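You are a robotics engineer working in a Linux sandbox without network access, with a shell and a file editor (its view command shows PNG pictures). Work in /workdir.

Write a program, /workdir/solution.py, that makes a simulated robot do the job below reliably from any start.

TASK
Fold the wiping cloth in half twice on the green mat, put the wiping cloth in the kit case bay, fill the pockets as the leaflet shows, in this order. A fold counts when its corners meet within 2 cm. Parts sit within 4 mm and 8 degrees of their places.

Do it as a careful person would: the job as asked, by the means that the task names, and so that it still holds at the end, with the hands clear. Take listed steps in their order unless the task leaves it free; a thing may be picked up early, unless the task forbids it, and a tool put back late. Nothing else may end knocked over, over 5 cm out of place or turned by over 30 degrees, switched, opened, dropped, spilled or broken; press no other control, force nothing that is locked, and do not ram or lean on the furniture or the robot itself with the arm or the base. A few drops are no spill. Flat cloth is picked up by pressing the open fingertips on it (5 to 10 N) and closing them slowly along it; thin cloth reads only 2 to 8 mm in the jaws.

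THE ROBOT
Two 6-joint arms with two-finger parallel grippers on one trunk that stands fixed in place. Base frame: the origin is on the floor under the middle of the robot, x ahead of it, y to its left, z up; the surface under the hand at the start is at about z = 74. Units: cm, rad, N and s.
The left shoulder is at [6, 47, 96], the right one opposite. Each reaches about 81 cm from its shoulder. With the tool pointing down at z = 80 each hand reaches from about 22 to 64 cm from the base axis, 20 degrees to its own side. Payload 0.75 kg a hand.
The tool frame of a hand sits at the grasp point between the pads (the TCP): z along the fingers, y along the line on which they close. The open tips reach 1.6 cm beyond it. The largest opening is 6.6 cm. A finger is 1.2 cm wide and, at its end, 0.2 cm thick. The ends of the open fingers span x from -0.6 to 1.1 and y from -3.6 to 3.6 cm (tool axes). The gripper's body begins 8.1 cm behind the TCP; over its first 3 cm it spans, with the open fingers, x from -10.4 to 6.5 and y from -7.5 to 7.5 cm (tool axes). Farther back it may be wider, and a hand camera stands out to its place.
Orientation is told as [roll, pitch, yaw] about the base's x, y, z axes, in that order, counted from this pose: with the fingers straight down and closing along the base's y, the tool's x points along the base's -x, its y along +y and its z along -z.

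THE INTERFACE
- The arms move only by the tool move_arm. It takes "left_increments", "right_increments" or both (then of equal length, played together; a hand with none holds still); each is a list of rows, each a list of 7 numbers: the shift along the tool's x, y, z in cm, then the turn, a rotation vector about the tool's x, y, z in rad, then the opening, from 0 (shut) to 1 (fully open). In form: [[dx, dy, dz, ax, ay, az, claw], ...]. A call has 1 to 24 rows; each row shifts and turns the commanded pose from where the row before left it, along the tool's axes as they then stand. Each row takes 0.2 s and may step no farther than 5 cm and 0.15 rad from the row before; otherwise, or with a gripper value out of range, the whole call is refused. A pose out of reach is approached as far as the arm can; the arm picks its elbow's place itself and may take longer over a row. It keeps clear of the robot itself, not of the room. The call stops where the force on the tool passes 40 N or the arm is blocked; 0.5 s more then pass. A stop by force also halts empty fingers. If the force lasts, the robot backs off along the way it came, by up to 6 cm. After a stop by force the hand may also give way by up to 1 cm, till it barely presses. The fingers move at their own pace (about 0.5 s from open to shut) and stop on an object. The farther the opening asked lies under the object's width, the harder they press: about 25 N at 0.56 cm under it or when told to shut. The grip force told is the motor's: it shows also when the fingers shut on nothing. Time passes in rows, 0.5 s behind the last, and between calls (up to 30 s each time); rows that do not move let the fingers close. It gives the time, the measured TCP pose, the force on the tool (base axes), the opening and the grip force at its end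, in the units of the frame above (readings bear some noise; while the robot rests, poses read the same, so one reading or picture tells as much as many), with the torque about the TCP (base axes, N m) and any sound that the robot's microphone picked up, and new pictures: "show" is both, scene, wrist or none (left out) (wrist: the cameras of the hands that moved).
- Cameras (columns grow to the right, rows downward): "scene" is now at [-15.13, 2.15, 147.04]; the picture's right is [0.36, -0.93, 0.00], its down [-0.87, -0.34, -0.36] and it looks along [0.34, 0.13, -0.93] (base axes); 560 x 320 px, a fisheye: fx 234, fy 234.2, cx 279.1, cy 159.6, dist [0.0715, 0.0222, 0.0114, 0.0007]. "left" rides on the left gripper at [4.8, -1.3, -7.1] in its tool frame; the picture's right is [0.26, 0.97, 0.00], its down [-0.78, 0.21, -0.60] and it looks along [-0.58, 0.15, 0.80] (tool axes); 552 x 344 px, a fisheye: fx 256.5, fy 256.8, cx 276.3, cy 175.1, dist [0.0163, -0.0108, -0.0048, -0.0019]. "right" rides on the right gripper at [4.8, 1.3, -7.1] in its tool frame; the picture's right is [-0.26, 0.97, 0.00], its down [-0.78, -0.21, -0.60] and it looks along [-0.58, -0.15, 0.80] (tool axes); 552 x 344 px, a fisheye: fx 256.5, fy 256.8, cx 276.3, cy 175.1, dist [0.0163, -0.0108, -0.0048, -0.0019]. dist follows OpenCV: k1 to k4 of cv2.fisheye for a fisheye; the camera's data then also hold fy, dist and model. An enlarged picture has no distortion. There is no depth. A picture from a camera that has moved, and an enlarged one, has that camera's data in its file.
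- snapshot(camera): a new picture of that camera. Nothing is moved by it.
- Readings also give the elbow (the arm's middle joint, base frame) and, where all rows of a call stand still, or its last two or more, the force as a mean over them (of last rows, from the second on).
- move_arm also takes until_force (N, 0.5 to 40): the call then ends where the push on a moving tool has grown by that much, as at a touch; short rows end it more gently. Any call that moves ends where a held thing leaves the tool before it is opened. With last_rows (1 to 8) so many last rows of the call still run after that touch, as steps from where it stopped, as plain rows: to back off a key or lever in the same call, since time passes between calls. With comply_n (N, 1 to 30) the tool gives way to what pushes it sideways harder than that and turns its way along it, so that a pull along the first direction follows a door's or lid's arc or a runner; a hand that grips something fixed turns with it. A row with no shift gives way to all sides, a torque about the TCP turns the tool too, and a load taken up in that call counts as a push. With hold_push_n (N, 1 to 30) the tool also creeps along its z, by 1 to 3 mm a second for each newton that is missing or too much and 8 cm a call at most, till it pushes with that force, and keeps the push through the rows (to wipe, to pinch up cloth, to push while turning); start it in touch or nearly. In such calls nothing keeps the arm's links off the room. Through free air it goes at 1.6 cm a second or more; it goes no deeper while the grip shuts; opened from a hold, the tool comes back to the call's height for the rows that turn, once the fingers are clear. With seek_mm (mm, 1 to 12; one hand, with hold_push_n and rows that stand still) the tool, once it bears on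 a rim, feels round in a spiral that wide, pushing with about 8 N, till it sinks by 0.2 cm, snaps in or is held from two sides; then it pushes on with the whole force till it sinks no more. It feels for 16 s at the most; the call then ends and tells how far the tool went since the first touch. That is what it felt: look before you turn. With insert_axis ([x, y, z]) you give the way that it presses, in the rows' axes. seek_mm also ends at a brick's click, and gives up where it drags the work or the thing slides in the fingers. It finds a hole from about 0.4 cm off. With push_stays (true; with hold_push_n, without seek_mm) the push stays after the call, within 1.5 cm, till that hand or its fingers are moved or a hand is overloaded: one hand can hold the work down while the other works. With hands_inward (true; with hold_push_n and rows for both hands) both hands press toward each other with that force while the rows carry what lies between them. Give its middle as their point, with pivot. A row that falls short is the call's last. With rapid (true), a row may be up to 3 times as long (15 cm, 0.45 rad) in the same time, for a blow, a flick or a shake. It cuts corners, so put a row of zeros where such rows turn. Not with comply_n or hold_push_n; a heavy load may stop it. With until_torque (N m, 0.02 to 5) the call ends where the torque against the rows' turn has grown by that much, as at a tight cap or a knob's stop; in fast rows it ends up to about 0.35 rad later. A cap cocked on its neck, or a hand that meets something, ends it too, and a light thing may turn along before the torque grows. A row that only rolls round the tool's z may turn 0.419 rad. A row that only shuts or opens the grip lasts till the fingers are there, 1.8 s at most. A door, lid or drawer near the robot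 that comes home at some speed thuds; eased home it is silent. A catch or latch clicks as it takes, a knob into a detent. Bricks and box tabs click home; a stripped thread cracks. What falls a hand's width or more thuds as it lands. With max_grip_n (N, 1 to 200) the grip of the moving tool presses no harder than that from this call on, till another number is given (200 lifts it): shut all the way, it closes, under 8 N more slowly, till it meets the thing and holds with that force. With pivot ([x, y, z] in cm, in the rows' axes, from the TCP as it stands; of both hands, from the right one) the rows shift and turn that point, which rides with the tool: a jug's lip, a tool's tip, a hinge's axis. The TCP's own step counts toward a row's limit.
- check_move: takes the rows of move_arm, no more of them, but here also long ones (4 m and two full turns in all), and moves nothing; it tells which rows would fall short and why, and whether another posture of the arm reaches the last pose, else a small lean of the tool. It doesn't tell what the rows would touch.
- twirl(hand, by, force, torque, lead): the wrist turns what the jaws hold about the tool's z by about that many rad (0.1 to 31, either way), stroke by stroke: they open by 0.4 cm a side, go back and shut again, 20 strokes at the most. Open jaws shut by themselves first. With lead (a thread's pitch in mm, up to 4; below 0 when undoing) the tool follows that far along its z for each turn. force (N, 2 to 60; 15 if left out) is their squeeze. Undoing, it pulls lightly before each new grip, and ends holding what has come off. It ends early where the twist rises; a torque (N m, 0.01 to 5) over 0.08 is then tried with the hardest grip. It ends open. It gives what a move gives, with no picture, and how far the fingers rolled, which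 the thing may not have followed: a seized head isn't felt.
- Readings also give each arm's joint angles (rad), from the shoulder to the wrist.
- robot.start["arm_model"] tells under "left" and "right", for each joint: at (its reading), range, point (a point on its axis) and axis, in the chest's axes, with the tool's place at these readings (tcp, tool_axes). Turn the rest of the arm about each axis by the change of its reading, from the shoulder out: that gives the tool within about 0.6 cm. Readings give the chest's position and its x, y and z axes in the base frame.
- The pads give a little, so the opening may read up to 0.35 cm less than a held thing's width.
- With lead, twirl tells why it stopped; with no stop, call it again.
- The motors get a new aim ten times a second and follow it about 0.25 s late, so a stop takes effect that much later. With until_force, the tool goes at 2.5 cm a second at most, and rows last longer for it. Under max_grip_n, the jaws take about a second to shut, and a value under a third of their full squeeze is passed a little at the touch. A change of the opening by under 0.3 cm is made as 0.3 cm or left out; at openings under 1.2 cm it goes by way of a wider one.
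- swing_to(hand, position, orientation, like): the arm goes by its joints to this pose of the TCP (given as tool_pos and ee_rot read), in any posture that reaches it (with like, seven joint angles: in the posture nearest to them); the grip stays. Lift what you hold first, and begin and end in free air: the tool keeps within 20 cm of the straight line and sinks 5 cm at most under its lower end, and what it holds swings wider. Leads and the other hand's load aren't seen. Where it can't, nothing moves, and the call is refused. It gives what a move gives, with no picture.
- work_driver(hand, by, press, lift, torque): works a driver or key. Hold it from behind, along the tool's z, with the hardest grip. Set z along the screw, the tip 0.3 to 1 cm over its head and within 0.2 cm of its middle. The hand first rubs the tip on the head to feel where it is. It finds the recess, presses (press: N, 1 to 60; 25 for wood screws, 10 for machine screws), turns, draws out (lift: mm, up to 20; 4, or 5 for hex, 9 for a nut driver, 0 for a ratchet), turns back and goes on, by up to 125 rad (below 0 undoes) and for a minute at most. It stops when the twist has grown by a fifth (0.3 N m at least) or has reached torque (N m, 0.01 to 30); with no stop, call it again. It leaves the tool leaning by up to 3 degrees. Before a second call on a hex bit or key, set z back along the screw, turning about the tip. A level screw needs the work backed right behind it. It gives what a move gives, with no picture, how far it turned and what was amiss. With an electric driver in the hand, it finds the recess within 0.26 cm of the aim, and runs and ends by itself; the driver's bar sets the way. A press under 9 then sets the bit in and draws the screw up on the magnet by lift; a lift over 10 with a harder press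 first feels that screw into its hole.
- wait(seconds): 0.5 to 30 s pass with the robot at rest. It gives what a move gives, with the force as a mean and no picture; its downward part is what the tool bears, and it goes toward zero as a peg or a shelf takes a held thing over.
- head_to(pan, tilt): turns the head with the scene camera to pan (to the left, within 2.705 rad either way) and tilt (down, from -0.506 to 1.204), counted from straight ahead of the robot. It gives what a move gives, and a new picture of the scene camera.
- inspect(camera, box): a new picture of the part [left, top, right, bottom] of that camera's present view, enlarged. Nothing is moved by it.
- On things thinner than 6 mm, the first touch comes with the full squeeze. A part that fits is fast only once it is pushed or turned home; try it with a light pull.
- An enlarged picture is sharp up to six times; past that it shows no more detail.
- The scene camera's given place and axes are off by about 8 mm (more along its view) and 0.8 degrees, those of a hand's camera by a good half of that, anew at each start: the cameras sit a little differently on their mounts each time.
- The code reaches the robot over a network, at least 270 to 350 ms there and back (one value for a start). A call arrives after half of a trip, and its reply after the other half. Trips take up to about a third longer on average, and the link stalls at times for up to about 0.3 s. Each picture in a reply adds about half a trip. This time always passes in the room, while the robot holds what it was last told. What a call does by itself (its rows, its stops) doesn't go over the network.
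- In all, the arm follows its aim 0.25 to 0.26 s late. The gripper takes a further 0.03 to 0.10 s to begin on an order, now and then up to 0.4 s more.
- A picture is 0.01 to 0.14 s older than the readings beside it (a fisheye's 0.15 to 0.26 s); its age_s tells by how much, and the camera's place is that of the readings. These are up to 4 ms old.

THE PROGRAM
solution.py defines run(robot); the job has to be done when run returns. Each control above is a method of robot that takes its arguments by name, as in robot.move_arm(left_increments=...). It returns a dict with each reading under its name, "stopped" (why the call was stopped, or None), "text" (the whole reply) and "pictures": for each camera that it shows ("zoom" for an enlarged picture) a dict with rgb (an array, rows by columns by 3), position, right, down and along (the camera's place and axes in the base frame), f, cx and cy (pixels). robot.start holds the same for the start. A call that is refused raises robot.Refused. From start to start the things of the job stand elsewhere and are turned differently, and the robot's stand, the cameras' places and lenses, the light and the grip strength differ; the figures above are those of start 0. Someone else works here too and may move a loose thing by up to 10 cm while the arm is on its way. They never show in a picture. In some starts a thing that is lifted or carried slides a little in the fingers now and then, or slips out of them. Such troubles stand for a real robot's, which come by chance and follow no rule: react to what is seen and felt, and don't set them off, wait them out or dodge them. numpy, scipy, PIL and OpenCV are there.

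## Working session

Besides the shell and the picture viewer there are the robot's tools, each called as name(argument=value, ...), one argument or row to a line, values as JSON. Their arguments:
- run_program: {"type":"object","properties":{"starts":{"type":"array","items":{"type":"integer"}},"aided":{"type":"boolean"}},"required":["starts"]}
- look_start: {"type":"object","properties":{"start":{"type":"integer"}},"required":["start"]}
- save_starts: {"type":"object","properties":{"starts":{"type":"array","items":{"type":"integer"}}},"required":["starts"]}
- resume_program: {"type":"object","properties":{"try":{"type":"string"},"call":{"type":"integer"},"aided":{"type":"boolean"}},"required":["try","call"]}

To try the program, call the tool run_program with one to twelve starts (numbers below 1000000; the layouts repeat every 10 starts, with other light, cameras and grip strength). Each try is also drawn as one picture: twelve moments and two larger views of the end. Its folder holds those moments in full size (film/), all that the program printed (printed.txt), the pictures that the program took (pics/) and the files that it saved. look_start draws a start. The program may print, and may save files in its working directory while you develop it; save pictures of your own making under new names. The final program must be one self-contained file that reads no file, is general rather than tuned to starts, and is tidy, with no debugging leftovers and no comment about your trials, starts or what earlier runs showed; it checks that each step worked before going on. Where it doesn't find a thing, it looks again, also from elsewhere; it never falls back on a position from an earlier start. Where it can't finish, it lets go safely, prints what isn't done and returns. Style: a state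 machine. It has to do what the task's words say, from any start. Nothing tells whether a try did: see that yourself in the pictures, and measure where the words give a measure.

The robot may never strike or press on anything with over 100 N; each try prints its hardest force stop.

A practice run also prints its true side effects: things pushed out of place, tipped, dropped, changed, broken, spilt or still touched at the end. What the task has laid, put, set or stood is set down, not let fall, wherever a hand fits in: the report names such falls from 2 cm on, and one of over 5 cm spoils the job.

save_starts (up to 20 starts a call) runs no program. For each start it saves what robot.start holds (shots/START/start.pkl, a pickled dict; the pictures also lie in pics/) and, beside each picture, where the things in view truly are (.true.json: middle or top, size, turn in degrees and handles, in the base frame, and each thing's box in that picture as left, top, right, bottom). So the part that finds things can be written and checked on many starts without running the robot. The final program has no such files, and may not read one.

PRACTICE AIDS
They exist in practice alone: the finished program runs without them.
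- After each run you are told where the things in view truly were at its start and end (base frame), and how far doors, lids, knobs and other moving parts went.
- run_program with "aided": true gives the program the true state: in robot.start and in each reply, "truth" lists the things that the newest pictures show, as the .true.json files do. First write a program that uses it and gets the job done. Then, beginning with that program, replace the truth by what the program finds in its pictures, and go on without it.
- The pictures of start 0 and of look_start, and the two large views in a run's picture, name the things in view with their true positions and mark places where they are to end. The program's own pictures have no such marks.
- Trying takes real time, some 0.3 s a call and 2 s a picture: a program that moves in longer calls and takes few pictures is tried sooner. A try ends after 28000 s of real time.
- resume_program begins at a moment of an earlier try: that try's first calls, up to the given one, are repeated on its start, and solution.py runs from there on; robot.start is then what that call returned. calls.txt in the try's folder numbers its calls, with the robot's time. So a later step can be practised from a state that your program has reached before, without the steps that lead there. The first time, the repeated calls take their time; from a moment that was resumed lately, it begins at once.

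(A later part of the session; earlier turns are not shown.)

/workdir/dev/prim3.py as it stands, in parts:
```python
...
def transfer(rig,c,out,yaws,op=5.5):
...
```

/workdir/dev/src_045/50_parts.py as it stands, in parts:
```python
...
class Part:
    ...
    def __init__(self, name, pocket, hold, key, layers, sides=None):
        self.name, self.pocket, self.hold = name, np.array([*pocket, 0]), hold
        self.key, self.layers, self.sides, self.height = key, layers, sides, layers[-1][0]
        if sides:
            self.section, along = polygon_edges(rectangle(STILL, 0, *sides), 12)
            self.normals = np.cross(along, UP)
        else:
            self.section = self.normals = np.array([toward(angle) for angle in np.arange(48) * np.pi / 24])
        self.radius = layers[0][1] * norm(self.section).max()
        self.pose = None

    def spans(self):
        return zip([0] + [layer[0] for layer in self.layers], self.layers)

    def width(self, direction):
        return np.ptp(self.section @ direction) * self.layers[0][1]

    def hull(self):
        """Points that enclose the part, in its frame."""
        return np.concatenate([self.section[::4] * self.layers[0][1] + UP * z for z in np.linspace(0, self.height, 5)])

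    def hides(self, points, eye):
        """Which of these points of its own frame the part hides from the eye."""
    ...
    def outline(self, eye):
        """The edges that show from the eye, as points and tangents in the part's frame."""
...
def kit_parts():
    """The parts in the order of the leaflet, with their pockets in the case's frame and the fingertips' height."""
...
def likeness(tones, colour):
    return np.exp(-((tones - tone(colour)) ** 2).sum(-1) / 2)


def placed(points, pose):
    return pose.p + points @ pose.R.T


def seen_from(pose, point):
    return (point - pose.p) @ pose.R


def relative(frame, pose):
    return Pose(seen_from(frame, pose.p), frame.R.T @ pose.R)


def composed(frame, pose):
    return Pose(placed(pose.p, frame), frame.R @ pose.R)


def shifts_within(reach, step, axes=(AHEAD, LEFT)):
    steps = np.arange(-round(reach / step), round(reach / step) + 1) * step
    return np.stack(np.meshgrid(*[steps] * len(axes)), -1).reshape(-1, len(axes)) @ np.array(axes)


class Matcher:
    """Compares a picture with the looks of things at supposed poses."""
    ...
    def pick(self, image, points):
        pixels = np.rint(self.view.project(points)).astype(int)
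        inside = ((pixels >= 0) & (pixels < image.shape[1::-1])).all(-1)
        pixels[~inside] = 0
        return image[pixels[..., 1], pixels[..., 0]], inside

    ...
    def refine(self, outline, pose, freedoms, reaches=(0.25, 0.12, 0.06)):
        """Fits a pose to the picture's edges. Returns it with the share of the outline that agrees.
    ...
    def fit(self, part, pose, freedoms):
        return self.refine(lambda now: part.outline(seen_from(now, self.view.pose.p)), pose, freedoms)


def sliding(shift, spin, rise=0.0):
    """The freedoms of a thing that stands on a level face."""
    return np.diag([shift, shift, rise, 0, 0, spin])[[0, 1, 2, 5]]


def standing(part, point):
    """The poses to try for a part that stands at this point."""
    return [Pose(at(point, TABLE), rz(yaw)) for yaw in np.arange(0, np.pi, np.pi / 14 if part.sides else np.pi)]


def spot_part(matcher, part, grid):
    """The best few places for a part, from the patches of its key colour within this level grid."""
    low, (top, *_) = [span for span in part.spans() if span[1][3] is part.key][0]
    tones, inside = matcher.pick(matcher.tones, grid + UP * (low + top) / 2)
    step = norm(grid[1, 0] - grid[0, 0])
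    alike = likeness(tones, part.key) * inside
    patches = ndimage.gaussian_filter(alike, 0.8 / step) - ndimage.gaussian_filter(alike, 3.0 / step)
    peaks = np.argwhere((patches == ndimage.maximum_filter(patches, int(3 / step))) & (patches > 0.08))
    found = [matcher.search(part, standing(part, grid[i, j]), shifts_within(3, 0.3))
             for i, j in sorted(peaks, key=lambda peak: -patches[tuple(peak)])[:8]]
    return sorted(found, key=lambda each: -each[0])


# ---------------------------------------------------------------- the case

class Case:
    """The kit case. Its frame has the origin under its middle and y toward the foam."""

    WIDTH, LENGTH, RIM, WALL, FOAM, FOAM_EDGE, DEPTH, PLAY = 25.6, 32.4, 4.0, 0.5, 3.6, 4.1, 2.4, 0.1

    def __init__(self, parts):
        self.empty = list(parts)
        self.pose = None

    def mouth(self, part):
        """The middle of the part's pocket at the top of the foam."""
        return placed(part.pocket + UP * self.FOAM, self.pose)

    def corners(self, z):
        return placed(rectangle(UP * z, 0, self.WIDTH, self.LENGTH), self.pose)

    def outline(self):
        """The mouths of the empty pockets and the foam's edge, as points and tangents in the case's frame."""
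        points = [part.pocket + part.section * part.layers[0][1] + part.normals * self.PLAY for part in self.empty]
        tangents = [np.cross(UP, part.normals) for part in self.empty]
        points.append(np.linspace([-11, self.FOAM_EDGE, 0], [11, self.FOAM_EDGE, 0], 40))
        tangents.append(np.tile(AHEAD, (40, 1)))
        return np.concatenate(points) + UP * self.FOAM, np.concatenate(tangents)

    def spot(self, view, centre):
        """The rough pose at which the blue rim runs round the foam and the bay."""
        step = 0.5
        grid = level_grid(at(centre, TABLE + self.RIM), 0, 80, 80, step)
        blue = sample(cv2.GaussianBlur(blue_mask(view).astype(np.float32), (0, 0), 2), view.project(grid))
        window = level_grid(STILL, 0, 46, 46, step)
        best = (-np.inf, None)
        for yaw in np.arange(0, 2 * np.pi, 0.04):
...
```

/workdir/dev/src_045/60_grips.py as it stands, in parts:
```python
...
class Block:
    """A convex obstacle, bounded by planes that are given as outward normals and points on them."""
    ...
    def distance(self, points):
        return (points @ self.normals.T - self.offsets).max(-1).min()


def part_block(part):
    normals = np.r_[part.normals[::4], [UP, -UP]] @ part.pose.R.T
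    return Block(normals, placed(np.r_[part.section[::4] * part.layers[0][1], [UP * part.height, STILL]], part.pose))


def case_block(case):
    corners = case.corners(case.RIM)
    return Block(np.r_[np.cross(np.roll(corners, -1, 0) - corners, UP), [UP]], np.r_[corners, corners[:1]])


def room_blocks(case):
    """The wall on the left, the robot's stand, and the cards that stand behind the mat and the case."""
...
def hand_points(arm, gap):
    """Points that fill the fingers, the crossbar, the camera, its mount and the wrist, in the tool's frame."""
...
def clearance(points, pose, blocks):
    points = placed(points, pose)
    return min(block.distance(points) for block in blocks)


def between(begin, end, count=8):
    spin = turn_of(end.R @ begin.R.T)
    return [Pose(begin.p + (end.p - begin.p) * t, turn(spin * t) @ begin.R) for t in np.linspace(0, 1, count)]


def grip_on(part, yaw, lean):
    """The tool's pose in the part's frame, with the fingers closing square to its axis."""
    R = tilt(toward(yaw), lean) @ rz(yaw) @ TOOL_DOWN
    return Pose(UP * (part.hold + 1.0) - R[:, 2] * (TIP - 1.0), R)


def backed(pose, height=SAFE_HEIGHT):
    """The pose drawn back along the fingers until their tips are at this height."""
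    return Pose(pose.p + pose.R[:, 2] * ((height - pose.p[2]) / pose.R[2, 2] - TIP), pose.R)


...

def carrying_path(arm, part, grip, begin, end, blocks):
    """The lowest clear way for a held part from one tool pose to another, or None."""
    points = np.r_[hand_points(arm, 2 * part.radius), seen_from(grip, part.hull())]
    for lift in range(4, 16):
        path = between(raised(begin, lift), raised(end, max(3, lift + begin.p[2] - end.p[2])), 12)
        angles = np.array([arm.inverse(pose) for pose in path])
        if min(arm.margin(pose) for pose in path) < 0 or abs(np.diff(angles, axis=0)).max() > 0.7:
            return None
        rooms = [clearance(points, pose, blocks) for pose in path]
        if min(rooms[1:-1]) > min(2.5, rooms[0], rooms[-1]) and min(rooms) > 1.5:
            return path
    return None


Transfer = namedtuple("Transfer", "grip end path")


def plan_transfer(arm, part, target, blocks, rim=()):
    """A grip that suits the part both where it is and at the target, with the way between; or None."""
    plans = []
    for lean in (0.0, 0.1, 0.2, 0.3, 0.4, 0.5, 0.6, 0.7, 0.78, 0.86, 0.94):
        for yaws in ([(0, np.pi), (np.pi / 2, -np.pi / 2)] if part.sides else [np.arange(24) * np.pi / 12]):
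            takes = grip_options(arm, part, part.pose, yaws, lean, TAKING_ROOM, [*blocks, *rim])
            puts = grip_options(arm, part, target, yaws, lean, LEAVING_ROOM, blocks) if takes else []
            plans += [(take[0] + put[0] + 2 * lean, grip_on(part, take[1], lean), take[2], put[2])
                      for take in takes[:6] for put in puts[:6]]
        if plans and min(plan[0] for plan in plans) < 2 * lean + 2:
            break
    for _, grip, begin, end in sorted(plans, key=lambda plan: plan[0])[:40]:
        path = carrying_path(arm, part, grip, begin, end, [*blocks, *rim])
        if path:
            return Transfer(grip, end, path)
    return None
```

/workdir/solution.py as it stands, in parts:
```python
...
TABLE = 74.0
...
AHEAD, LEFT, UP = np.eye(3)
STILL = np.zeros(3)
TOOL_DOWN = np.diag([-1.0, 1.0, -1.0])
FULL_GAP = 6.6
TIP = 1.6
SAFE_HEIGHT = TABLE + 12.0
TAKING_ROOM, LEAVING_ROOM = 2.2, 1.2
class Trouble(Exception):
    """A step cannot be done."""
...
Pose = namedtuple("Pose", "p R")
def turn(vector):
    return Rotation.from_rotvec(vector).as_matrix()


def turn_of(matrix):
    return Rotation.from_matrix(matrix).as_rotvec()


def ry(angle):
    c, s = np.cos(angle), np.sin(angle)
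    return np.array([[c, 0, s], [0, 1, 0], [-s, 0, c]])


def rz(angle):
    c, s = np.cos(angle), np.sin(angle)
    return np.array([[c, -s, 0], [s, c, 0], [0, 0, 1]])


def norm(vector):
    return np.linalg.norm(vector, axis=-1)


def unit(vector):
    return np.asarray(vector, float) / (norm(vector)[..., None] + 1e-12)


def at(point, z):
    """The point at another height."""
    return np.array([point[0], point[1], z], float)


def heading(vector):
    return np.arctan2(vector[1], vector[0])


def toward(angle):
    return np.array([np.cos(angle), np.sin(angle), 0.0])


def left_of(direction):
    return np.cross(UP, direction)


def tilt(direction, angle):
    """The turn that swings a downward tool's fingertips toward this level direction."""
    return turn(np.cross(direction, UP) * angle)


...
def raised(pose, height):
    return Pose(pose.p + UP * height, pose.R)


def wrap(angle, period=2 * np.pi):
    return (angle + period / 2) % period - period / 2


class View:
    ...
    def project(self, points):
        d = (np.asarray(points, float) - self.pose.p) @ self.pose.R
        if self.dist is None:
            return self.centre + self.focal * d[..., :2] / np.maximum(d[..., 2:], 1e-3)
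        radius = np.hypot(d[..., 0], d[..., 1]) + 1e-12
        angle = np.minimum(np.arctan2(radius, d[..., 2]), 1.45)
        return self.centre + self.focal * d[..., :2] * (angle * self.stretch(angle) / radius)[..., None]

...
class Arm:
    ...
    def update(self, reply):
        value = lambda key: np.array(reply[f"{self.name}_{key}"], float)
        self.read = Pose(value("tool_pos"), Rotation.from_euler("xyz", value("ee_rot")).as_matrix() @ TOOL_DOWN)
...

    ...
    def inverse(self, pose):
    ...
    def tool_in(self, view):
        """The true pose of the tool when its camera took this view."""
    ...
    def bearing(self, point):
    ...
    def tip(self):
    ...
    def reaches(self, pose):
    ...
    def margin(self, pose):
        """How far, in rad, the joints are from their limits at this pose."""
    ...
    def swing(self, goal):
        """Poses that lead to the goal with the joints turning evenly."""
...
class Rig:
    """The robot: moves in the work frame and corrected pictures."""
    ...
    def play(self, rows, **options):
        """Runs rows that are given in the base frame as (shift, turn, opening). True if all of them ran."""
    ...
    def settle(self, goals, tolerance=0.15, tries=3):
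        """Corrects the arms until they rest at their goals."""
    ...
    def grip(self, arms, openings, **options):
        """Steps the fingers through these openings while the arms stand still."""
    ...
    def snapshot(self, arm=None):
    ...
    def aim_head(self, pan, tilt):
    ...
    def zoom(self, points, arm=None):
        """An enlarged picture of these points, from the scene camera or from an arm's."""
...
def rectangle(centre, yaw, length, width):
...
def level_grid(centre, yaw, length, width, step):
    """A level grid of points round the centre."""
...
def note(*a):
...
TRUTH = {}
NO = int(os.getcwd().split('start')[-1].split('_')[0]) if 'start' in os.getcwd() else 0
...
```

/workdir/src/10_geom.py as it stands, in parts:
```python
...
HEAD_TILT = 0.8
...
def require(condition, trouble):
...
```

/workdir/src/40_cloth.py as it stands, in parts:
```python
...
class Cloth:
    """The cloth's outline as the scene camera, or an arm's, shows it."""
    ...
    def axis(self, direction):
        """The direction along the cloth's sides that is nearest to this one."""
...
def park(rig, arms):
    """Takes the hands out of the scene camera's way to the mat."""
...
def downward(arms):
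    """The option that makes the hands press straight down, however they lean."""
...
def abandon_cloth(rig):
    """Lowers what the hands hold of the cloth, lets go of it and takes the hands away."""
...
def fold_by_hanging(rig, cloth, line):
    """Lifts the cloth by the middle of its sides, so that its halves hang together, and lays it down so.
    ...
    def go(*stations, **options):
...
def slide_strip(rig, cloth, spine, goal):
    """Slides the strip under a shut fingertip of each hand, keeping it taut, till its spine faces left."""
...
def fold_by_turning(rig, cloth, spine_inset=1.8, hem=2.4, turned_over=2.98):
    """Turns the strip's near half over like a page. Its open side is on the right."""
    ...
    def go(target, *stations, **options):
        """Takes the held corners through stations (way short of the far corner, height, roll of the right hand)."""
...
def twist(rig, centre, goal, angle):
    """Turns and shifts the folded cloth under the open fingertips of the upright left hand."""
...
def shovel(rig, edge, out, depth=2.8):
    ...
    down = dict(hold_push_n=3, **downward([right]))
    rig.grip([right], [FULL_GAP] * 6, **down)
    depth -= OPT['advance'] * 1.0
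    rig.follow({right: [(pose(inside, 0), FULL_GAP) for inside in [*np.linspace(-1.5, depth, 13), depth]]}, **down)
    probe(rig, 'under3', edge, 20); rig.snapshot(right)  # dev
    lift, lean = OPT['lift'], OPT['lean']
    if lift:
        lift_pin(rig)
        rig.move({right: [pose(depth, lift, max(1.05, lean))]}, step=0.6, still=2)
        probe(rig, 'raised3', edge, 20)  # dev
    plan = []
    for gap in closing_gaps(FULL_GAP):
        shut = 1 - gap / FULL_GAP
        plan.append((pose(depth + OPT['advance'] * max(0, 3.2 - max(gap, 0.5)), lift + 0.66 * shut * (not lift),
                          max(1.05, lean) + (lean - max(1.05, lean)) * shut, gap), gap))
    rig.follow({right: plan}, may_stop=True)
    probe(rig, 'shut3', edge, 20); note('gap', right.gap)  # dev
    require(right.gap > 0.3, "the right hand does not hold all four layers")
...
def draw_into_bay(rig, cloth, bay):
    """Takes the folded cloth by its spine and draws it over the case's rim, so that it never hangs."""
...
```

```bash
cd /workdir; python3 - <<'E'
p='src/40_cloth.py'; s=open(p).read()
s=s.replace('''        rig.move({right: [pose(depth, lift, max(1.05, lean))]}, step=0.6, still=2)
''','''        rig.play({right: [(UP * 0.6, STILL, FULL_GAP)] * 3})
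        rig.settle({right: pose(depth, lift, max(1.05, lean))}, 0.45)
''')
open(p,'w').write(s)

p='src/50_parts.py'; s=open(p).read()
s=s.replace('''        self.pose = None

    def spans(self):''','''        self.pose = None

    @property
    def stands(self):
        return self.pose.R[2, 2] > 0.9

    def key_height(self):
        return next((low + layer[0]) / 2 for low, layer in self.spans() if layer[3] is self.key)

    def spans(self):''')
a=s.index('def standing(part, point):'); b=s.index('# ---------------------------------------------------------------- the case')
s=s[:a]+'''def standing(part, point):
    """The poses to try for a part that stands at this point."""
    return [Pose(at(point, TABLE), rz(yaw)) for yaw in np.arange(0, np.pi, np.pi / 14 if part.sides else np.pi)]


def laid(part, point, yaw, roll=0.0):
    """The pose of a part that lies with its key layer over this point and its top toward yaw."""
    R = rz(yaw) @ ry(np.pi / 2) @ rz(roll)
    return Pose(at(point, TABLE + part.width(R[2]) / 2) - R[:, 2] * part.key_height(), R)


def lying(part, point):
    """The poses to try for a part that lies at this point."""
    if part.sides:
        return [laid(part, point, yaw, roll) for yaw in np.arange(14) * np.pi / 14 for roll in (0, np.pi / 2)]
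    return [laid(part, point, yaw) for yaw in np.arange(28) * np.pi / 14]


def spot_part(matcher, part, grid, poses_at):
    """The best few (score, pose) for a part, from the patches of its key colour within this level grid."""
    height = placed(UP * part.key_height(), poses_at(part, STILL)[0])[2] - TABLE
    tones, inside = matcher.pick(matcher.tones, grid + UP * height)
    step = norm(grid[1, 0] - grid[0, 0])
    alike = likeness(tones, part.key) * inside
    patches = ndimage.gaussian_filter(alike, 0.8 / step) - ndimage.gaussian_filter(alike, 3.0 / step)
    peaks = np.argwhere((patches == ndimage.maximum_filter(patches, int(3 / step))) & (patches > 0.08))
    found = [matcher.search(part, poses_at(part, grid[i, j]), shifts_within(3, 0.3))
             for i, j in sorted(peaks, key=lambda peak: -patches[tuple(peak)])[:8]]
    return sorted(found, key=lambda each: -each[0])


'''+s[b:]
s=s.replace('''class Case:
    """The kit''','''Bay = namedtuple("Bay", "centre entry to_edge to_wall")


class Case:
    """The kit''')
s=s.replace('''2.4, 0.1

    def __init__(self, parts):
        self.empty = list(parts)
        self.pose = None
''','''2.4, 0.1
    BAY_CENTRE, BAY_SIDES = np.array([0.0, -5.9, 0.0]), np.array([24.4, 19.4, 0.0])

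    def __init__(self, parts):
        self.parts, self.empty = parts, list(parts)
        self.pose = self.home = None

    def seat(self, part):
        """The pose of the part in its pocket."""
        return composed(self.pose, Pose(part.pocket + UP * (self.FOAM - self.DEPTH), np.eye(3)))

    def contents(self):
        return [(part, self.seat(part)) for part in self.parts if part not in self.empty]

    def bay(self):
        """The bay's middle, the way into it from the mat, and how far its edge and the case's wall lie before it."""
        entry = max((*self.pose.R.T[:2], *-self.pose.R.T[:2]), key=lambda axis: axis @ -LEFT)
        centre, entry = at(placed(self.BAY_CENTRE, self.pose), 0), toward(heading(entry))
        return Bay(centre, entry, abs(entry @ self.pose.R) @ self.BAY_SIDES / 2,
                   ((centre - self.corners(0)) @ entry).max())
''')
open(p,'w').write(s)

p='src/60_grips.py'; s=open(p).read()
s=s.replace('''def part_block(part):
    normals = np.r_[part.normals[::4], [UP, -UP]] @ part.pose.R.T
    return Block(normals, placed(np.r_[part.section[::4] * part.layers[0][1], [UP * part.height, STILL]], part.pose))
''','''def part_block(part, pose):
    normals = np.r_[part.normals[::4], [UP, -UP]] @ pose.R.T
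    return Block(normals, placed(np.r_[part.section[::4] * part.layers[0][1], [UP * part.height, STILL]], pose))
''')
s=s.replace('''    R = tilt(toward(yaw), lean) @ rz(yaw) @ TOOL_DOWN
    return Pose(UP * (part.hold + 1.0) - R[:, 2] * (TIP - 1.0), R)
''','''    R = tilt(toward(yaw), lean) @ rz(yaw) @ TOOL_DOWN
    beyond_axis = 1.0 if part.stands else min(1.0, part.width(part.pose.R[2]) / 2 - 0.45)
    return Pose(UP * (part.hold + 1.0) - R[:, 2] * (TIP - beyond_axis), R)
''')
a=s.index('def carrying_path'); b=s.index('Transfer = ')
s=s[:a]+'''def carrying_path(arm, part, grip, begin, end, blocks):
    """The lowest clear way for a held part from one tool pose to another, straight or by a bend; or None."""
    points = np.r_[hand_points(arm, 2 * part.radius), seen_from(grip, part.hull())]
    for bend in (0, 10):
        for lift in range(4, 16):
            path = between(raised(begin, lift), raised(end, max(3, lift + begin.p[2] - end.p[2])), 12)
            path = [Pose(p - toward(arm.bearing(p)) * bend * np.sin(t), R)
                    for t, (p, R) in zip(np.linspace(0, np.pi, 12), path)]
            angles = np.array([arm.inverse(pose) for pose in path])
            if min(arm.margin(pose) for pose in path) < 0 or abs(np.diff(angles, axis=0)).max() > 0.7:
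                break
            rooms = [clearance(points, pose, blocks) for pose in path]
            if min(rooms[1:-1]) > min(2.5, rooms[0], rooms[-1]) and min(rooms) > 1.5:
                return path
    return None


'''+s[b:]
s=s.replace('''Transfer = namedtuple("Transfer", "grip end path")''','''Transfer = namedtuple("Transfer", "arm part grip end path")''')
s=s.replace("return Transfer(grip, end, path)","return Transfer(arm, part, grip, end, path)")
s=s.replace("0.78, 0.86, 0.94):","0.78, 0.86, 0.94, 1.25, np.pi / 2):")
open(p,'w').write(s)
E
cat > src/70_moves.py <<'E'


# ---------------------------------------------------------------- finding parts and pockets

def silhouette(view, part, pose):
    mask = np.zeros(view.rgb.shape[:2], np.uint8)
    cv2.fillConvexPoly(mask, cv2.convexHull(view.project(placed(part.hull(), pose)).astype(np.int32)), 1)
    return mask > 0


def find_parts(view, grid, parts, poses_at, known):
    """Looks for these parts on this patch of the table, beside the known (part, pose) pairs.

    Sets the poses of those that it finds, and returns them."""
    matcher = Matcher(view, grid.mean((0, 1)), 0.15)
    candidates = [(score, part, pose) for part in parts for score, pose in spot_part(matcher, part, grid, poses_at)]
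    found, taken = [], np.zeros(view.rgb.shape[:2], bool)
    for part, pose in known:
        taken |= silhouette(view, part, pose)
    for score, part, pose in sorted(candidates, key=lambda each: -each[0]):
        mask = silhouette(view, part, pose)
        if score > 0.42 and part not in found and (mask & taken).sum() < 0.6 * mask.sum():
            part.pose = matcher.fit(part, pose, sliding(0.4, 0.2))[0]
            note('   found', part.name, poses_at.__name__, round(score, 2), part.pose.p) if len(parts) < 3 else 0  # dev
            found.append(part)
            taken |= mask
    return found


def view_of(rig, grid, arm=None):
    """An enlarged picture of this patch of the table and of what stands on it."""
    corners = grid[[0, 0, -1, -1], [0, -1, 0, -1]]
    return rig.zoom(np.r_[corners, corners + UP * 10], arm)


def find_case(rig, case):
    """Finds the case with the scene camera."""
    for pan, centre, span in ((-0.3, [46, -33], 52), (-0.6, [46, -38], 70)):
        centre = at(centre, TABLE)
        rig.aim_head(pan, HEAD_TILT)
        view = rig.zoom(rectangle(centre + UP * 2, 0, span, span))
        case.pose = case.spot(view, centre)
        matcher = Matcher(view, centre, 0.1)
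        if fit_case(matcher, case, [], sliding(1.0, 0.05), (0.9, 0.5, 0.25, 0.12)) > 0.6:
            return matcher
    raise Trouble("the kit case is not in view")


def fit_case(matcher, case, covers, freedoms, reaches):
    """Fits the case's pose to the edges that its contents and these (part, pose) pairs leave in view."""
    points, tangents = case.outline()
    world, eye = placed(points, case.pose), matcher.view.pose.p
    shown = matcher.pick(matcher.roots, world)[1]
    for part, pose in case.contents() + covers:
        shown &= ~part.hides(seen_from(pose, world) * [0.85, 0.85, 1], seen_from(pose, eye))
    require(shown.sum() > 8, "the pockets are not in view")
    case.pose, agreement = matcher.refine(lambda _: (points[shown], tangents[shown]), case.pose, freedoms, reaches)
    return agreement


def sight(rig, arm, part):
    """Measures a resting part's pose with the hand's camera."""
    view = rig.zoom(np.concatenate(placed(part.hull(), part.pose) + shifts_within(2, 2)[:, None]), arm)
    middle = placed(UP * part.hold, part.pose)
    matcher = Matcher(view, middle, 0.08)
    turns = np.linspace(-0.3, 0.3, 7) if part.sides or not part.stands else [0.0]
    poses = [Pose(middle + rz(yaw) @ (part.pose.p - middle), rz(yaw) @ part.pose.R) for yaw in turns]
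    score, pose = matcher.search(part, poses, shifts_within(2, 0.12))
    pose, agreement = matcher.fit(part, pose, sliding(0.5, 0.2, 0.3))
    mark(rig, 'sight', part, score, agreement, pose.p - part.pose.p)  # dev
    require(score > 0.36 and agreement > 0.35, f"the {part.name} is not where it was seen")
    part.pose = pose


def pose_in_hand(view, tool, part, held):
    """The part's pose in the tool's frame, as this picture from the hand's camera shows it."""
    matcher, coarse = Matcher(view, tool.p, 0.04), Matcher(view, tool.p, 0.1)

    def fitted(start):
        pose, agreement = matcher.refine(lambda now: part.outline(seen_from(now, view.pose.p)), start,
                                         np.diag([0.3, 0.3, 0.3, 0.05, 0.05, 0.05]), (0.4, 0.25, 0.12, 0.06))
        return matcher.search(part, [pose], STILL[None])[0] + agreement / 2, pose

    score, pose = fitted(composed(tool, held))
    scores = [score]  # dev
    for angle, shift, good in ((0.24, 0.9, np.inf), (0.7, 2.2, 0.85)):
        if score < good:
            poses = [composed(Pose(tool.p, tool.R @ ry(each)), held) for each in np.linspace(-angle, angle, 11)]
            other = fitted(coarse.search(part, poses, shifts_within(shift, shift / 10, tool.R.T[::2]))[1])
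            scores.append(other[0])  # dev
            if other[0] > score + 0.05:
                score, pose = other
    new = relative(tool, pose); note('   held', np.round(scores, 2), new.p, new.p - held.p, np.degrees(turn_of(new.R @ held.R.T)))  # dev
    return relative(tool, pose)


# ---------------------------------------------------------------- handling parts

def rest(rig, arm):
    """Takes the hand up and to its own side, out of the way of the other hand and of the scene camera."""
    rig.move({arm: arm.swing(arm.upright([26, 60 * arm.side, 102], 0.3 * arm.side))})


def inverted(pose):
    return relative(pose, Pose(STILL, np.eye(3)))


class Grasp:
    """A part in a hand, from the picking up to the letting go."""

    def __init__(self, rig, transfer):
        self.rig, self.transfer, self.arm, self.part = rig, transfer, transfer.arm, transfer.part
        self.width = self.part.width(unit(at(transfer.grip.R[:, 1], 0)))
        self.held = None

    @property
    def pose(self):
        """Where the part is."""
        return composed(self.arm.pose, self.held)

    @property
    def holds(self):
        return self.held is not None and self.arm.opening == 0 and abs(self.arm.gap - self.width) < 0.6

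    def move(self, path, step, still=1):
        self.rig.move({self.arm: path}, step, still)
        require(self.held is None or self.holds, f"the {self.part.name} slipped from the fingers")

    def tool_for(self, pose):
        return composed(pose, inverted(self.held))

    def look(self, also=()):
        """Measures how the part sits in the fingers. Returns the picture, which shows these points too."""
        view = self.rig.zoom(np.array([*placed(self.part.hull() * [1.7, 1.7, 1.2] - UP * 1.2, self.pose), *also]),
                             self.arm)
        mark(self.rig, 'held', self.part)  # dev
        self.held = pose_in_hand(view, self.arm.tool_in(view), self.part, self.held)
        keep(self.rig, held=self.held)  # dev
        return view

    def take(self):
        rig, arm, part = self.rig, self.arm, self.part
        tool = lambda: composed(part.pose, self.transfer.grip)
        top = placed(part.hull(), part.pose)[:, 2].max()
        rig.move({arm: arm.swing(backed(tool(), SAFE_HEIGHT + 5)) + [backed(tool())]}, still=2,
                 opening=min(self.width + TAKING_ROOM, FULL_GAP))
        sight(rig, arm, part)
        self.move([backed(tool(), top + 2)], 2, still=2)
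        if top + 3.5 < SAFE_HEIGHT:
            sight(rig, arm, part)
        self.move([backed(tool(), top + 0.3)], 1)
        self.move([tool()], 1)
        rig.settle({arm: tool()}, 0.25, 2)
        rig.grip([arm], [self.width + 0.6, 0, 0, 0], may_stop=True)
        held = relative(arm.pose, part.pose)
        self.held = Pose(held.p * [1, 0, 1], held.R)
        note('   gap', arm.gap, round(self.width, 2), (arm.pose.p - tool().p) @ tool().R)  # dev
        require(self.holds, f"the fingers missed the {part.name}")

    def carry(self):
        path = self.transfer.path
        self.move(path[:1], 1.5)
        self.rig.settle({self.arm: path[0]}, 1, 1)
        self.look()
        self.move(path[1:], 2.5, still=2)

    def release(self, room):
        arm = self.arm
        opening = min(self.width + room, FULL_GAP)
        self.held = None
        self.rig.grip([arm], [min(self.width + 0.45, opening), opening, opening], may_stop=True)
        self.move([backed(arm.pose, max(SAFE_HEIGHT, arm.tip[2]))], 1.2, still=0)
        self.move([backed(arm.pose, max(SAFE_HEIGHT + 6, arm.tip[2]))], 4, still=0)

    def set_down(self, spot):
        """Lowers the part until it stands, or lies, at this spot, and lets go."""
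        self.look()
        R = self.pose.R
        rest_axis = np.argmax(abs(R[2])) if self.part.sides or R[2, 2] > 0.7 else None
        up = unit(at(R[2], 0)) if rest_axis is None else np.eye(3)[rest_axis] * np.sign(R[2, rest_axis])
        R = turn(np.cross(R @ up, UP)) @ R
        goal = Pose(at(spot, TABLE - (self.part.hull() @ R[2]).min()), R)
        for height, step in ((1.6, 1.5), (0.7, 0.5), (0.2, 0.3)):
            self.move([raised(self.tool_for(goal), height)], step)
        self.rig.grip([self.arm], [0.0] * 6, hold_push_n=2, **downward([self.arm]))
        note('   down', self.pose.p - goal.p, np.degrees(turn_of(self.pose.R @ R.T)))  # dev
        require(self.pose.p[2] < goal.p[2] + 1.0, f"the {self.part.name} does not come down on the mat")
        self.part.pose = Pose(at(self.pose.p, goal.p[2]), R)
        self.release(TAKING_ROOM)


class Insertion:
    """Brings a held part into its pocket, by the hand's camera and then by feel."""

    def __init__(self, grasp, case):
        self.grasp, self.case, self.rig, self.arm, self.part = grasp, case, grasp.rig, grasp.arm, grasp.part
        yaw = heading(relative(case.pose, grasp.pose).R[:, 0])
        self.yaw = np.round(yaw / np.pi) * np.pi if self.part.sides else yaw

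    @property
    def mouth(self):
        return self.case.mouth(self.part)

    @property
    def height(self):
        """How far the part's foot is above the foam."""
        return (self.grasp.pose.p - self.mouth)[2]

    def fit_pocket(self, view, shift, spin, reaches):
        lever = self.mouth - self.case.pose.p
        freedoms = ([np.r_[np.cross(lever, axis), axis] for axis in np.diag([0.01, 0.01, spin])]
                    + [np.r_[axis, STILL] for axis in np.eye(3) * shift])
        covers = [(self.part, composed(self.arm.tool_in(view), self.grasp.held))]
        before = self.mouth  # dev
        agreement = fit_case(Matcher(view, self.mouth, reaches[0] / 10), self.case, covers, freedoms, reaches)
        keep(self.rig, held=self.grasp.held, case=self.case.pose); mark(self.rig, 'pocket', self.part, agreement, self.mouth - before, 'miss', self.grasp.pose.p - self.mouth)  # dev
        require(agreement > 0.3, f"the pocket of the {self.part.name} is not in view")

    def look(self):
        view = self.grasp.look(rectangle(self.mouth, heading(self.case.pose.R[:, 0]), 13, 13))
        self.fit_pocket(view, 0.3, 0.02, (0.4, 0.2, 0.1, 0.06))

    def hover(self, height, aside, step):
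        """Holds the part upright over its pocket. Coming from one side keeps the joints' friction the same."""
        foot = self.mouth + UP * height + left_of(toward(self.arm.bearing(self.mouth))) * aside
        self.grasp.move([self.grasp.tool_for(Pose(foot, self.case.pose.R @ rz(self.yaw)))], step, still=2)

    def miss(self):
        return at(self.mouth - toward(self.arm.bearing(self.mouth)) * 0.05 - self.grasp.pose.p, 0)

    def centre(self, height, step=0.4):
        pose = self.arm.pose
        self.grasp.move([Pose(pose.p + self.miss() + UP * (height - self.height), pose.R)], step, still=2)
        note('   centre', height, -self.miss(), round(self.height, 2))  # dev

    def push(self, force, rows, **options):
        self.rig.grip([self.arm], [0.0] * rows, hold_push_n=force, may_stop=True, **downward([self.arm]), **options)
        note('   push', force, options, -self.miss(), round(self.height, 2), self.arm.force)  # dev

    def enter(self):
        """One try to get the foot into the pocket. True if it sank in."""
        self.hover(4.5, 1.0, 1.5)
        self.hover(2.2, 0.35, 0.8)
        self.look()
        self.hover(1.4, 0.12, 0.5)
        self.centre(0.9)
        self.centre(0.6)
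        self.look()
        for height in (0.45, 0.35, 0.25, 0.15):
            self.centre(height)
            if norm(self.miss()) < 0.05:
                break
        self.centre(-0.8, 0.25)
        if self.height > -0.45:
            self.push(3, 5)
        if self.height > -0.6:
            self.push(6, 4, seek_mm=4)
        for _ in range(4):
            before = self.height
            self.push(5, 8)
            if self.height > before - 0.1 or self.height < 0.1 - self.case.DEPTH:
                break
        self.grasp.look()
        note('   in', -self.miss(), round(self.height, 2))  # dev
        return self.height < 0.6 - self.case.DEPTH

    def restore_case(self):
        """Draws the case back by the seated part, as far as the feeling round has dragged it from its place."""
        self.case.pose = Pose(self.case.pose.p - self.miss(), self.case.pose.R)
        drift = at(self.mouth - placed(self.part.pocket, self.case.home), 0)
        if norm(drift) > 1.0:
            pose = self.arm.pose
            self.grasp.move([Pose(pose.p - unit(drift) * min(norm(drift), 2.0), pose.R)], 0.3, still=2)
            self.case.pose = Pose(self.case.pose.p + at(self.arm.pose.p - pose.p, 0), self.case.pose.R)
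            self.push(4, 5)
            note('   drift', drift, self.arm.pose.p - pose.p)  # dev

    def run(self):
        self.fit_pocket(self.rig.snapshot(self.arm), 0.7, 0.03, (0.9, 0.5, 0.25, 0.12))
        require(any(self.enter() for _ in range(3)), f"the {self.part.name} does not go into its pocket")
        self.restore_case()
        self.case.empty.remove(self.part)
        self.grasp.release(LEAVING_ROOM)
E
cat > src/80_job.py <<'E'


# ---------------------------------------------------------------- the job

class Job:
    """The state machine. Each state does one step, checks it and returns the next state, or None at the end."""

    TRIES = 4
    # Where the left hand stands parts for the right one, and the patches (head pan, middle, size) that hold parts.
    STAGES = [np.array([x, 0.0, TABLE]) for x in (34, 45)]
    PATCHES = ((0.6, (49, 40), (66, 50)), (0.0, (46, 2), (56, 48)), (-0.3, (46, -32), (56, 40)))

    def __init__(self, robot):
        self.robot, self.rig = robot, Rig(robot)
        self.case = Case(kit_parts())
        self.mat = self.cloth = self.spine = self.transfer = self.grasp = None
        self.folds, self.stowed = 0, False
        self.tries = Counter()

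    def run(self):
        state = self.calibrate
        while state:
            try:
                note('STATE', state.__name__, len(self.robot.log), self.transfer.part.name if self.transfer else '')  # dev
                state = state()
            except (Trouble, self.robot.Refused) as trouble:
                print(f"{state.__name__}: {trouble}")
                note('TROUBLE', state.__name__, trouble)  # dev
                state = self.recover()
        undone = (["fold the cloth twice"] * (self.folds < 2) + ["put the cloth in the bay"] * (not self.stowed)
                  + [f"seat the {part.name}" for part in self.case.empty])
        print("Not done: " + "; ".join(undone) if undone else "The job is done.")

    def may_try(self, *step):
        self.tries[step] += 1
        return self.tries[step] <= self.TRIES

    def recover(self):
        """Frees the hands and takes them away, then goes on from a fresh look."""
        for _ in range(3):
            try:
                self.free_hands()
                break
            except (Trouble, self.robot.Refused) as trouble:
                print(f"recover: {trouble}")
                note('TROUBLE recover', trouble)  # dev
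        self.tries["trouble"] += 1
        if self.tries["trouble"] > 5 * self.TRIES:
            return None
        return self.calibrate if self.case.home is None else self.choose_part if self.stowed else self.assess_cloth

    def free_hands(self):
        rig, grasp = self.rig, self.grasp
        if not self.stowed:
            return abandon_cloth(rig)
        if grasp and grasp.holds:
            spot = self.free_stage(grasp.part)
            grasp.move([raised(grasp.arm.pose, max(0, SAFE_HEIGHT + 1 - grasp.pose.p[2]))], 1.5)
            grasp.move([Pose(grasp.arm.pose.p + at(spot - grasp.pose.p, 0), grasp.arm.pose.R)], 2.5)
            grasp.set_down(spot)
        elif grasp:
            grasp.release(TAKING_ROOM)
        self.grasp = None
        for arm in rig.arms:
            rest(rig, arm)

    def calibrate(self):
        if not self.may_try("calibrate"):
            return None
        self.mat = calibrate(self.rig)
        park(self.rig, self.rig.arms)
        find_case(self.rig, self.case)
        self.case.home = self.case.pose
        self.rig.aim_head(0, HEAD_TILT)
        return self.assess_cloth

    # ------------------------------------------------------------ the cloth

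    def strip_place(self):
        """Where the strip lies for the second fold, with room for the flat right hand beside the case."""
        return np.array([43.2, max(5.5, self.case.corners(0)[:, 1].max() + 23.3), 0.0])

    def packet_place(self):
        """Where the folded cloth lies before it is drawn into the bay."""
        bay = self.case.bay()
        place = bay.centre - bay.entry * (bay.to_wall + 25.7)
        return place + left_of(bay.entry) * (np.clip(place[0], 36, 47) - place[0])

    def assess_cloth(self):
        """Tells from the cloth's outline what has been done to it, and what comes next."""
        cloth = Cloth(self.rig, self.mat, 60)
        cloth = self.cloth = Cloth(self.rig, cloth.centre, cloth.length + 14, 0.2 + 0.2 * (cloth.folds == 2))
        assessed(self)  # dev
        if cloth.folds is None:
            print("The cloth lies in no shape that can be folded on.")
            return None
        self.folds = cloth.folds
        if self.folds == 0:
            return self.fold_first
        self.spine = cloth.axis(self.spine)
        if self.folds == 1:
            aligned = self.spine @ LEFT > np.cos(0.13) and norm(cloth.centre - self.strip_place()) < 2.5
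            return self.fold_second if aligned and cloth.length > 30.5 else self.align_strip
        faces_bay = self.lead() @ self.case.bay().entry > np.cos(0.25)
        return self.stow_cloth if faces_bay and norm(cloth.centre - self.packet_place()) < 5 else self.turn_packet

    def lead(self):
        return self.spine if OPT['S'] == 1 else left_of(self.spine)

    def fold_first(self):
        if not self.may_try("first fold"):
            return None
        self.spine = -AHEAD
        fold_by_hanging(self.rig, self.cloth, (self.cloth.centre[1] + self.strip_place()[1]) / 2)
        return self.assess_cloth

    def align_strip(self):
        if self.may_try("align strip"):
            slide_strip(self.rig, self.cloth, self.spine, self.strip_place())
            self.spine = LEFT
            return self.assess_cloth
        return self.fold_second

    def fold_second(self):
        if not self.may_try("second fold"):
            return None
        fold_by_turning(self.rig, self.cloth)
        return self.assess_cloth

    def turn_packet(self):
        if self.may_try("turn packet"):
            angle = wrap(heading(self.case.bay().entry) - heading(self.lead()))
            twist(self.rig, self.cloth.centre, self.packet_place(), angle)
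            self.spine = rz(angle) @ self.spine
            return self.assess_cloth
        return self.stow_cloth

    def stow_cloth(self):
        if not self.may_try("stow cloth"):
            return None
        find_case(self.rig, self.case)
        self.rig.aim_head(0, HEAD_TILT)
        draw_into_bay(self.rig, self.cloth, self.case.bay())
        return self.check_bay

    def check_bay(self):
        find_case(self.rig, self.case)
        cloth = Cloth(self.rig, self.case.bay().centre, 36, 1.0)
        stowed(self, cloth)  # dev
        beyond = abs(seen_from(self.case.pose, cloth.points) - Case.BAY_CENTRE) - Case.BAY_SIDES / 2
        require(cloth.area > 150 and beyond[:, :2].max() < 1.5, "the cloth does not lie in the bay")
        self.stowed = True
        rest(self.rig, self.rig.left)
        return self.choose_part

    # ------------------------------------------------------------ the parts

    def survey(self):
        """Looks for the loose parts: first standing, then lying, and at last from the left hand's camera."""
        rig, missing, views = self.rig, list(self.case.empty), []

        def search(view, grid, poses_at):
            known = self.case.contents() + [(part, part.pose) for part in self.case.empty if part not in missing]
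            for part in find_parts(view, grid, missing, poses_at, known) if missing else ():
                missing.remove(part)

        for pan, centre, sides in self.PATCHES:
            if missing:
                grid = level_grid(at(centre, TABLE), 0, *sides, 0.4)
                rig.aim_head(pan, HEAD_TILT)
                views.append((view_of(rig, grid), grid))
                search(*views[-1], standing)
        for view, grid in views:
            search(view, grid, lying)
        for centre in ((36, 36), (58, 32), (58, 52), (34, 8)) if missing == self.case.empty else ():
            if missing == self.case.empty:
                grid = level_grid(at(centre, TABLE), 0, 32, 32, 0.4)
                rig.move({rig.left: rig.left.swing(rig.left.upright(at(centre, 104) - AHEAD * 10, 0))}, still=3)
                view = view_of(rig, grid, rig.left)
                search(view, grid, standing)
                search(view, grid, lying)
                rest(rig, rig.left)
        return [part for part in self.case.empty if part not in missing]

    def obstacles(self, part):
        loose = [(other, other.pose) for other in self.case.empty if other is not part and other.pose]
        return [part_block(*each) for each in loose + self.case.contents()] + room_blocks(self.case)

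    def free_stage(self, part):
        room = lambda spot: min(block.distance(spot[None] + UP) for block in self.obstacles(part))
        return max(self.STAGES, key=lambda spot: min(room(spot), 6))

    def plan(self, part):
        """Sets the part's next transfer: into its pocket, else upright onto the mat, else into a better lie."""
        left, right = self.rig.arms
        spot = self.free_stage(part)
        upright = Pose(spot, rz(right.bearing(spot) + np.pi / 2))
        choices = [(right, self.case.seat(part), self.seat_part)] if part.stands else []
        if not part.stands or norm(part.pose.p - spot) > 3:
            choices += [(left, upright, self.stage_part), (right, upright, self.stage_part)]
        if not part.stands:
            choices += [(arm, laid(part, spot, arm.bearing(spot) + np.pi, roll), self.stage_part)
                        for arm in (left, right) for roll in np.arange(4 if part.sides else 1) * np.pi / 2]
        for arm, target, state in choices:
            if arm is left or part.pose.p[1] < 12:
                self.transfer = plan_transfer(arm, part, target, self.obstacles(part), [case_block(self.case)])
                if self.transfer:
                    return state
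        return None

    def choose_part(self):
        """Takes on the first part of the leaflet that is found and can be reached."""
        if not self.case.empty:
            return self.check_pockets
        for part in sorted(self.survey(), key=lambda part: norm(part.pose.p - self.STAGES[0]) > 8):
            state = self.tries["part", part] < 2 * self.TRIES and self.plan(part)
            if state:
                self.tries["part", part] += 1
                return state
            note('   noplan', part.name, part.pose.p)  # dev
        return self.choose_part if self.may_try("survey") else None

    def stage_part(self):
        grasp = self.grasp = Grasp(self.rig, self.transfer)
        grasp.take()
        grasp.carry()
        grasp.set_down(composed(self.transfer.end, inverted(self.transfer.grip)).p)
        rest(self.rig, grasp.arm)
        self.grasp = None
        return grasp.part.stands and self.plan(grasp.part) or self.choose_part

    def seat_part(self):
        grasp = self.grasp = Grasp(self.rig, self.transfer)
        grasp.take()
        grasp.carry()
        Insertion(grasp, self.case).run()
        seated(self, grasp.part)  # dev
        rest(self.rig, grasp.arm)
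        self.grasp = None
        return self.choose_part

    def check_pockets(self):
        """Looks at the filled case, and goes back for any part that is not in its pocket."""
        case = self.case
        self.rig.aim_head(-0.3, HEAD_TILT)
        matcher = Matcher(self.rig.zoom(np.r_[case.corners(0), case.corners(11)]), case.pose.p, 0.1)
        scores = {part: matcher.search(part, [pose], shifts_within(1.6, 0.1))[0] for part, pose in case.contents()}
        note('FINAL', np.round(list(scores.values()), 2))  # dev
        case.empty = [part for part in case.parts if scores[part] < 0.15]
        for part in case.empty:
            part.pose = None
        return self.choose_part if case.empty and self.may_try("check pockets") else None


def run(robot):
    Job(robot).run()
E
cat > dev/base.py <<'E'
OPT=dict(S=1,pin2=1,ax=0,ay=0,lift=0,lean=.8,advance=0)
NAMES=[p.name for p in kit_parts()]
STATE={}
def calibrated(rig,mat,ag,ag2):
    note('mat',mat*[1,1,57.3],round(ag,2),round(ag2,2),'rise',round(rig.left.rise,2),'dq',*[np.degrees(a.error[6:]) for a in rig.arms])
    pickle.dump((mat,rig.scene_error,[(a.error,a.rise) for a in rig.arms]),open('cal.pkl','wb'))
def spread(C):
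    D=norm(C[:,None]-C[None])
    return 'pairs %s diag %s max %.1f'%(np.array([D[0,3],D[1,2],D[0,1],D[2,3]]).round(1),np.array([D[0,2],D[1,3]]).round(1),D.max())
def tell(rig,tag):
    t=TRUTH.get('wiping cloth')
    if not t: note('##',len(rig.robot.log),tag); return np.zeros((4,3))
    C=np.array(t['own_corners']); note('##',len(rig.robot.log),tag,t['own_corners'],t['lies_open'],t['top_z'],spread(C)); return C
def probe(rig,tag,c,w=40):
    if OPT.get('quiet'): return np.zeros((4,3))
    rig.zoom(rectangle(at(c,75),0,w,w)); return tell(rig,tag)
def flap(rig,tag,c,w=20):
    C=probe(rig,tag,c,w); note('FLAP',tag,*((C[[1,2]]-rig.right.tip)@rig.right.pose.R),rig.right.gap,rig.left.gap)
def rel(C,yaw=0): return ((C-at(C.mean(0),74))@rz(yaw)).round(1).tolist()
def assessed(job):
    c=job.cloth; t=job.tries
    tag='twisted' if t['turn packet',] else 'fold2' if t['second fold',] else 'turned' if t['align strip',] else 'fold1' if t['first fold',] else 'start'
    C=tell(job.rig,tag); s='seen %s %.1f %.1f %.2f yaw %.2f'%(c.centre[:2],c.length,c.width,c.area/c.length/c.width,heading(c.axis(AHEAD)))
    if tag in('fold1','turned'): note('MISS1',(C[3]-C[0])[:2].round(1),(C[2]-C[1])[:2].round(1),s)
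    elif tag=='fold2': note('MISS2',rel(C),spread(C),'off',(C[[1,2]].mean(0)-C[[0,3]].mean(0)).round(1),s)
    elif tag=='twisted': note('MISST',rel(C,heading(job.case.bay().entry)),spread(C),s)
    else: note(s)
def stowed(job,c):
    C=tell(job.rig,'bay'); B=job.case.bay(); note('MISS3',rel(C,heading(B.entry)),spread(C),'seen',(c.centre-B.centre)@rz(heading(B.entry)),round(c.length,1),round(c.width,1),'case',job.case.pose.p-job.case.home.p)
def mark(rig,tag,part=None,*a):
    k=NAMES.index(part.name) if part else ''
    note('##',len(rig.robot.log),'%s%s'%(tag,k),*[round(x,2) if isinstance(x,float) else x for x in a])
def keep(rig,**k):
    STATE[len(rig.robot.log)]={a:tuple(b) for a,b in k.items()}; pickle.dump(STATE,open('state.pkl','wb'))
def seated(job,part):
    if TRUTH: job.rig.zoom(rectangle(job.case.mouth(part),0,10,10),job.rig.right); t=TRUTH[part.name]; mark(job.rig,'done',part,t['centre'],t['tilt'],t['foot_top_z'],'case',TRUTH['kit case']['centre'],TRUTH['kit case']['yaw'])
E
cat > dev/c1.py <<'E'
def main(robot):
    v=NO//10%12
    OPT.update([dict(S=1),dict(S=1,lift=2,lean=.95),dict(S=1,advance=.55),dict(S=2,lift=2,lean=.95),dict(S=2,lift=3,lean=1.15),dict(S=2,advance=.55)][v//2],pin2=v%2); note('VAR',OPT)
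    job=Job(robot); job.choose_part=None; job.run()
E
dev/build.sh dev/base.py dev/c1.py; awk 'length>120 && !/# dev/ {print FILENAME": "FNR}' src/*.py; python3 -m pyflakes solution.py 2>&1 | head
```

```text
built
src/50_parts.py: 190
python3.13: No module named pyflakes
```

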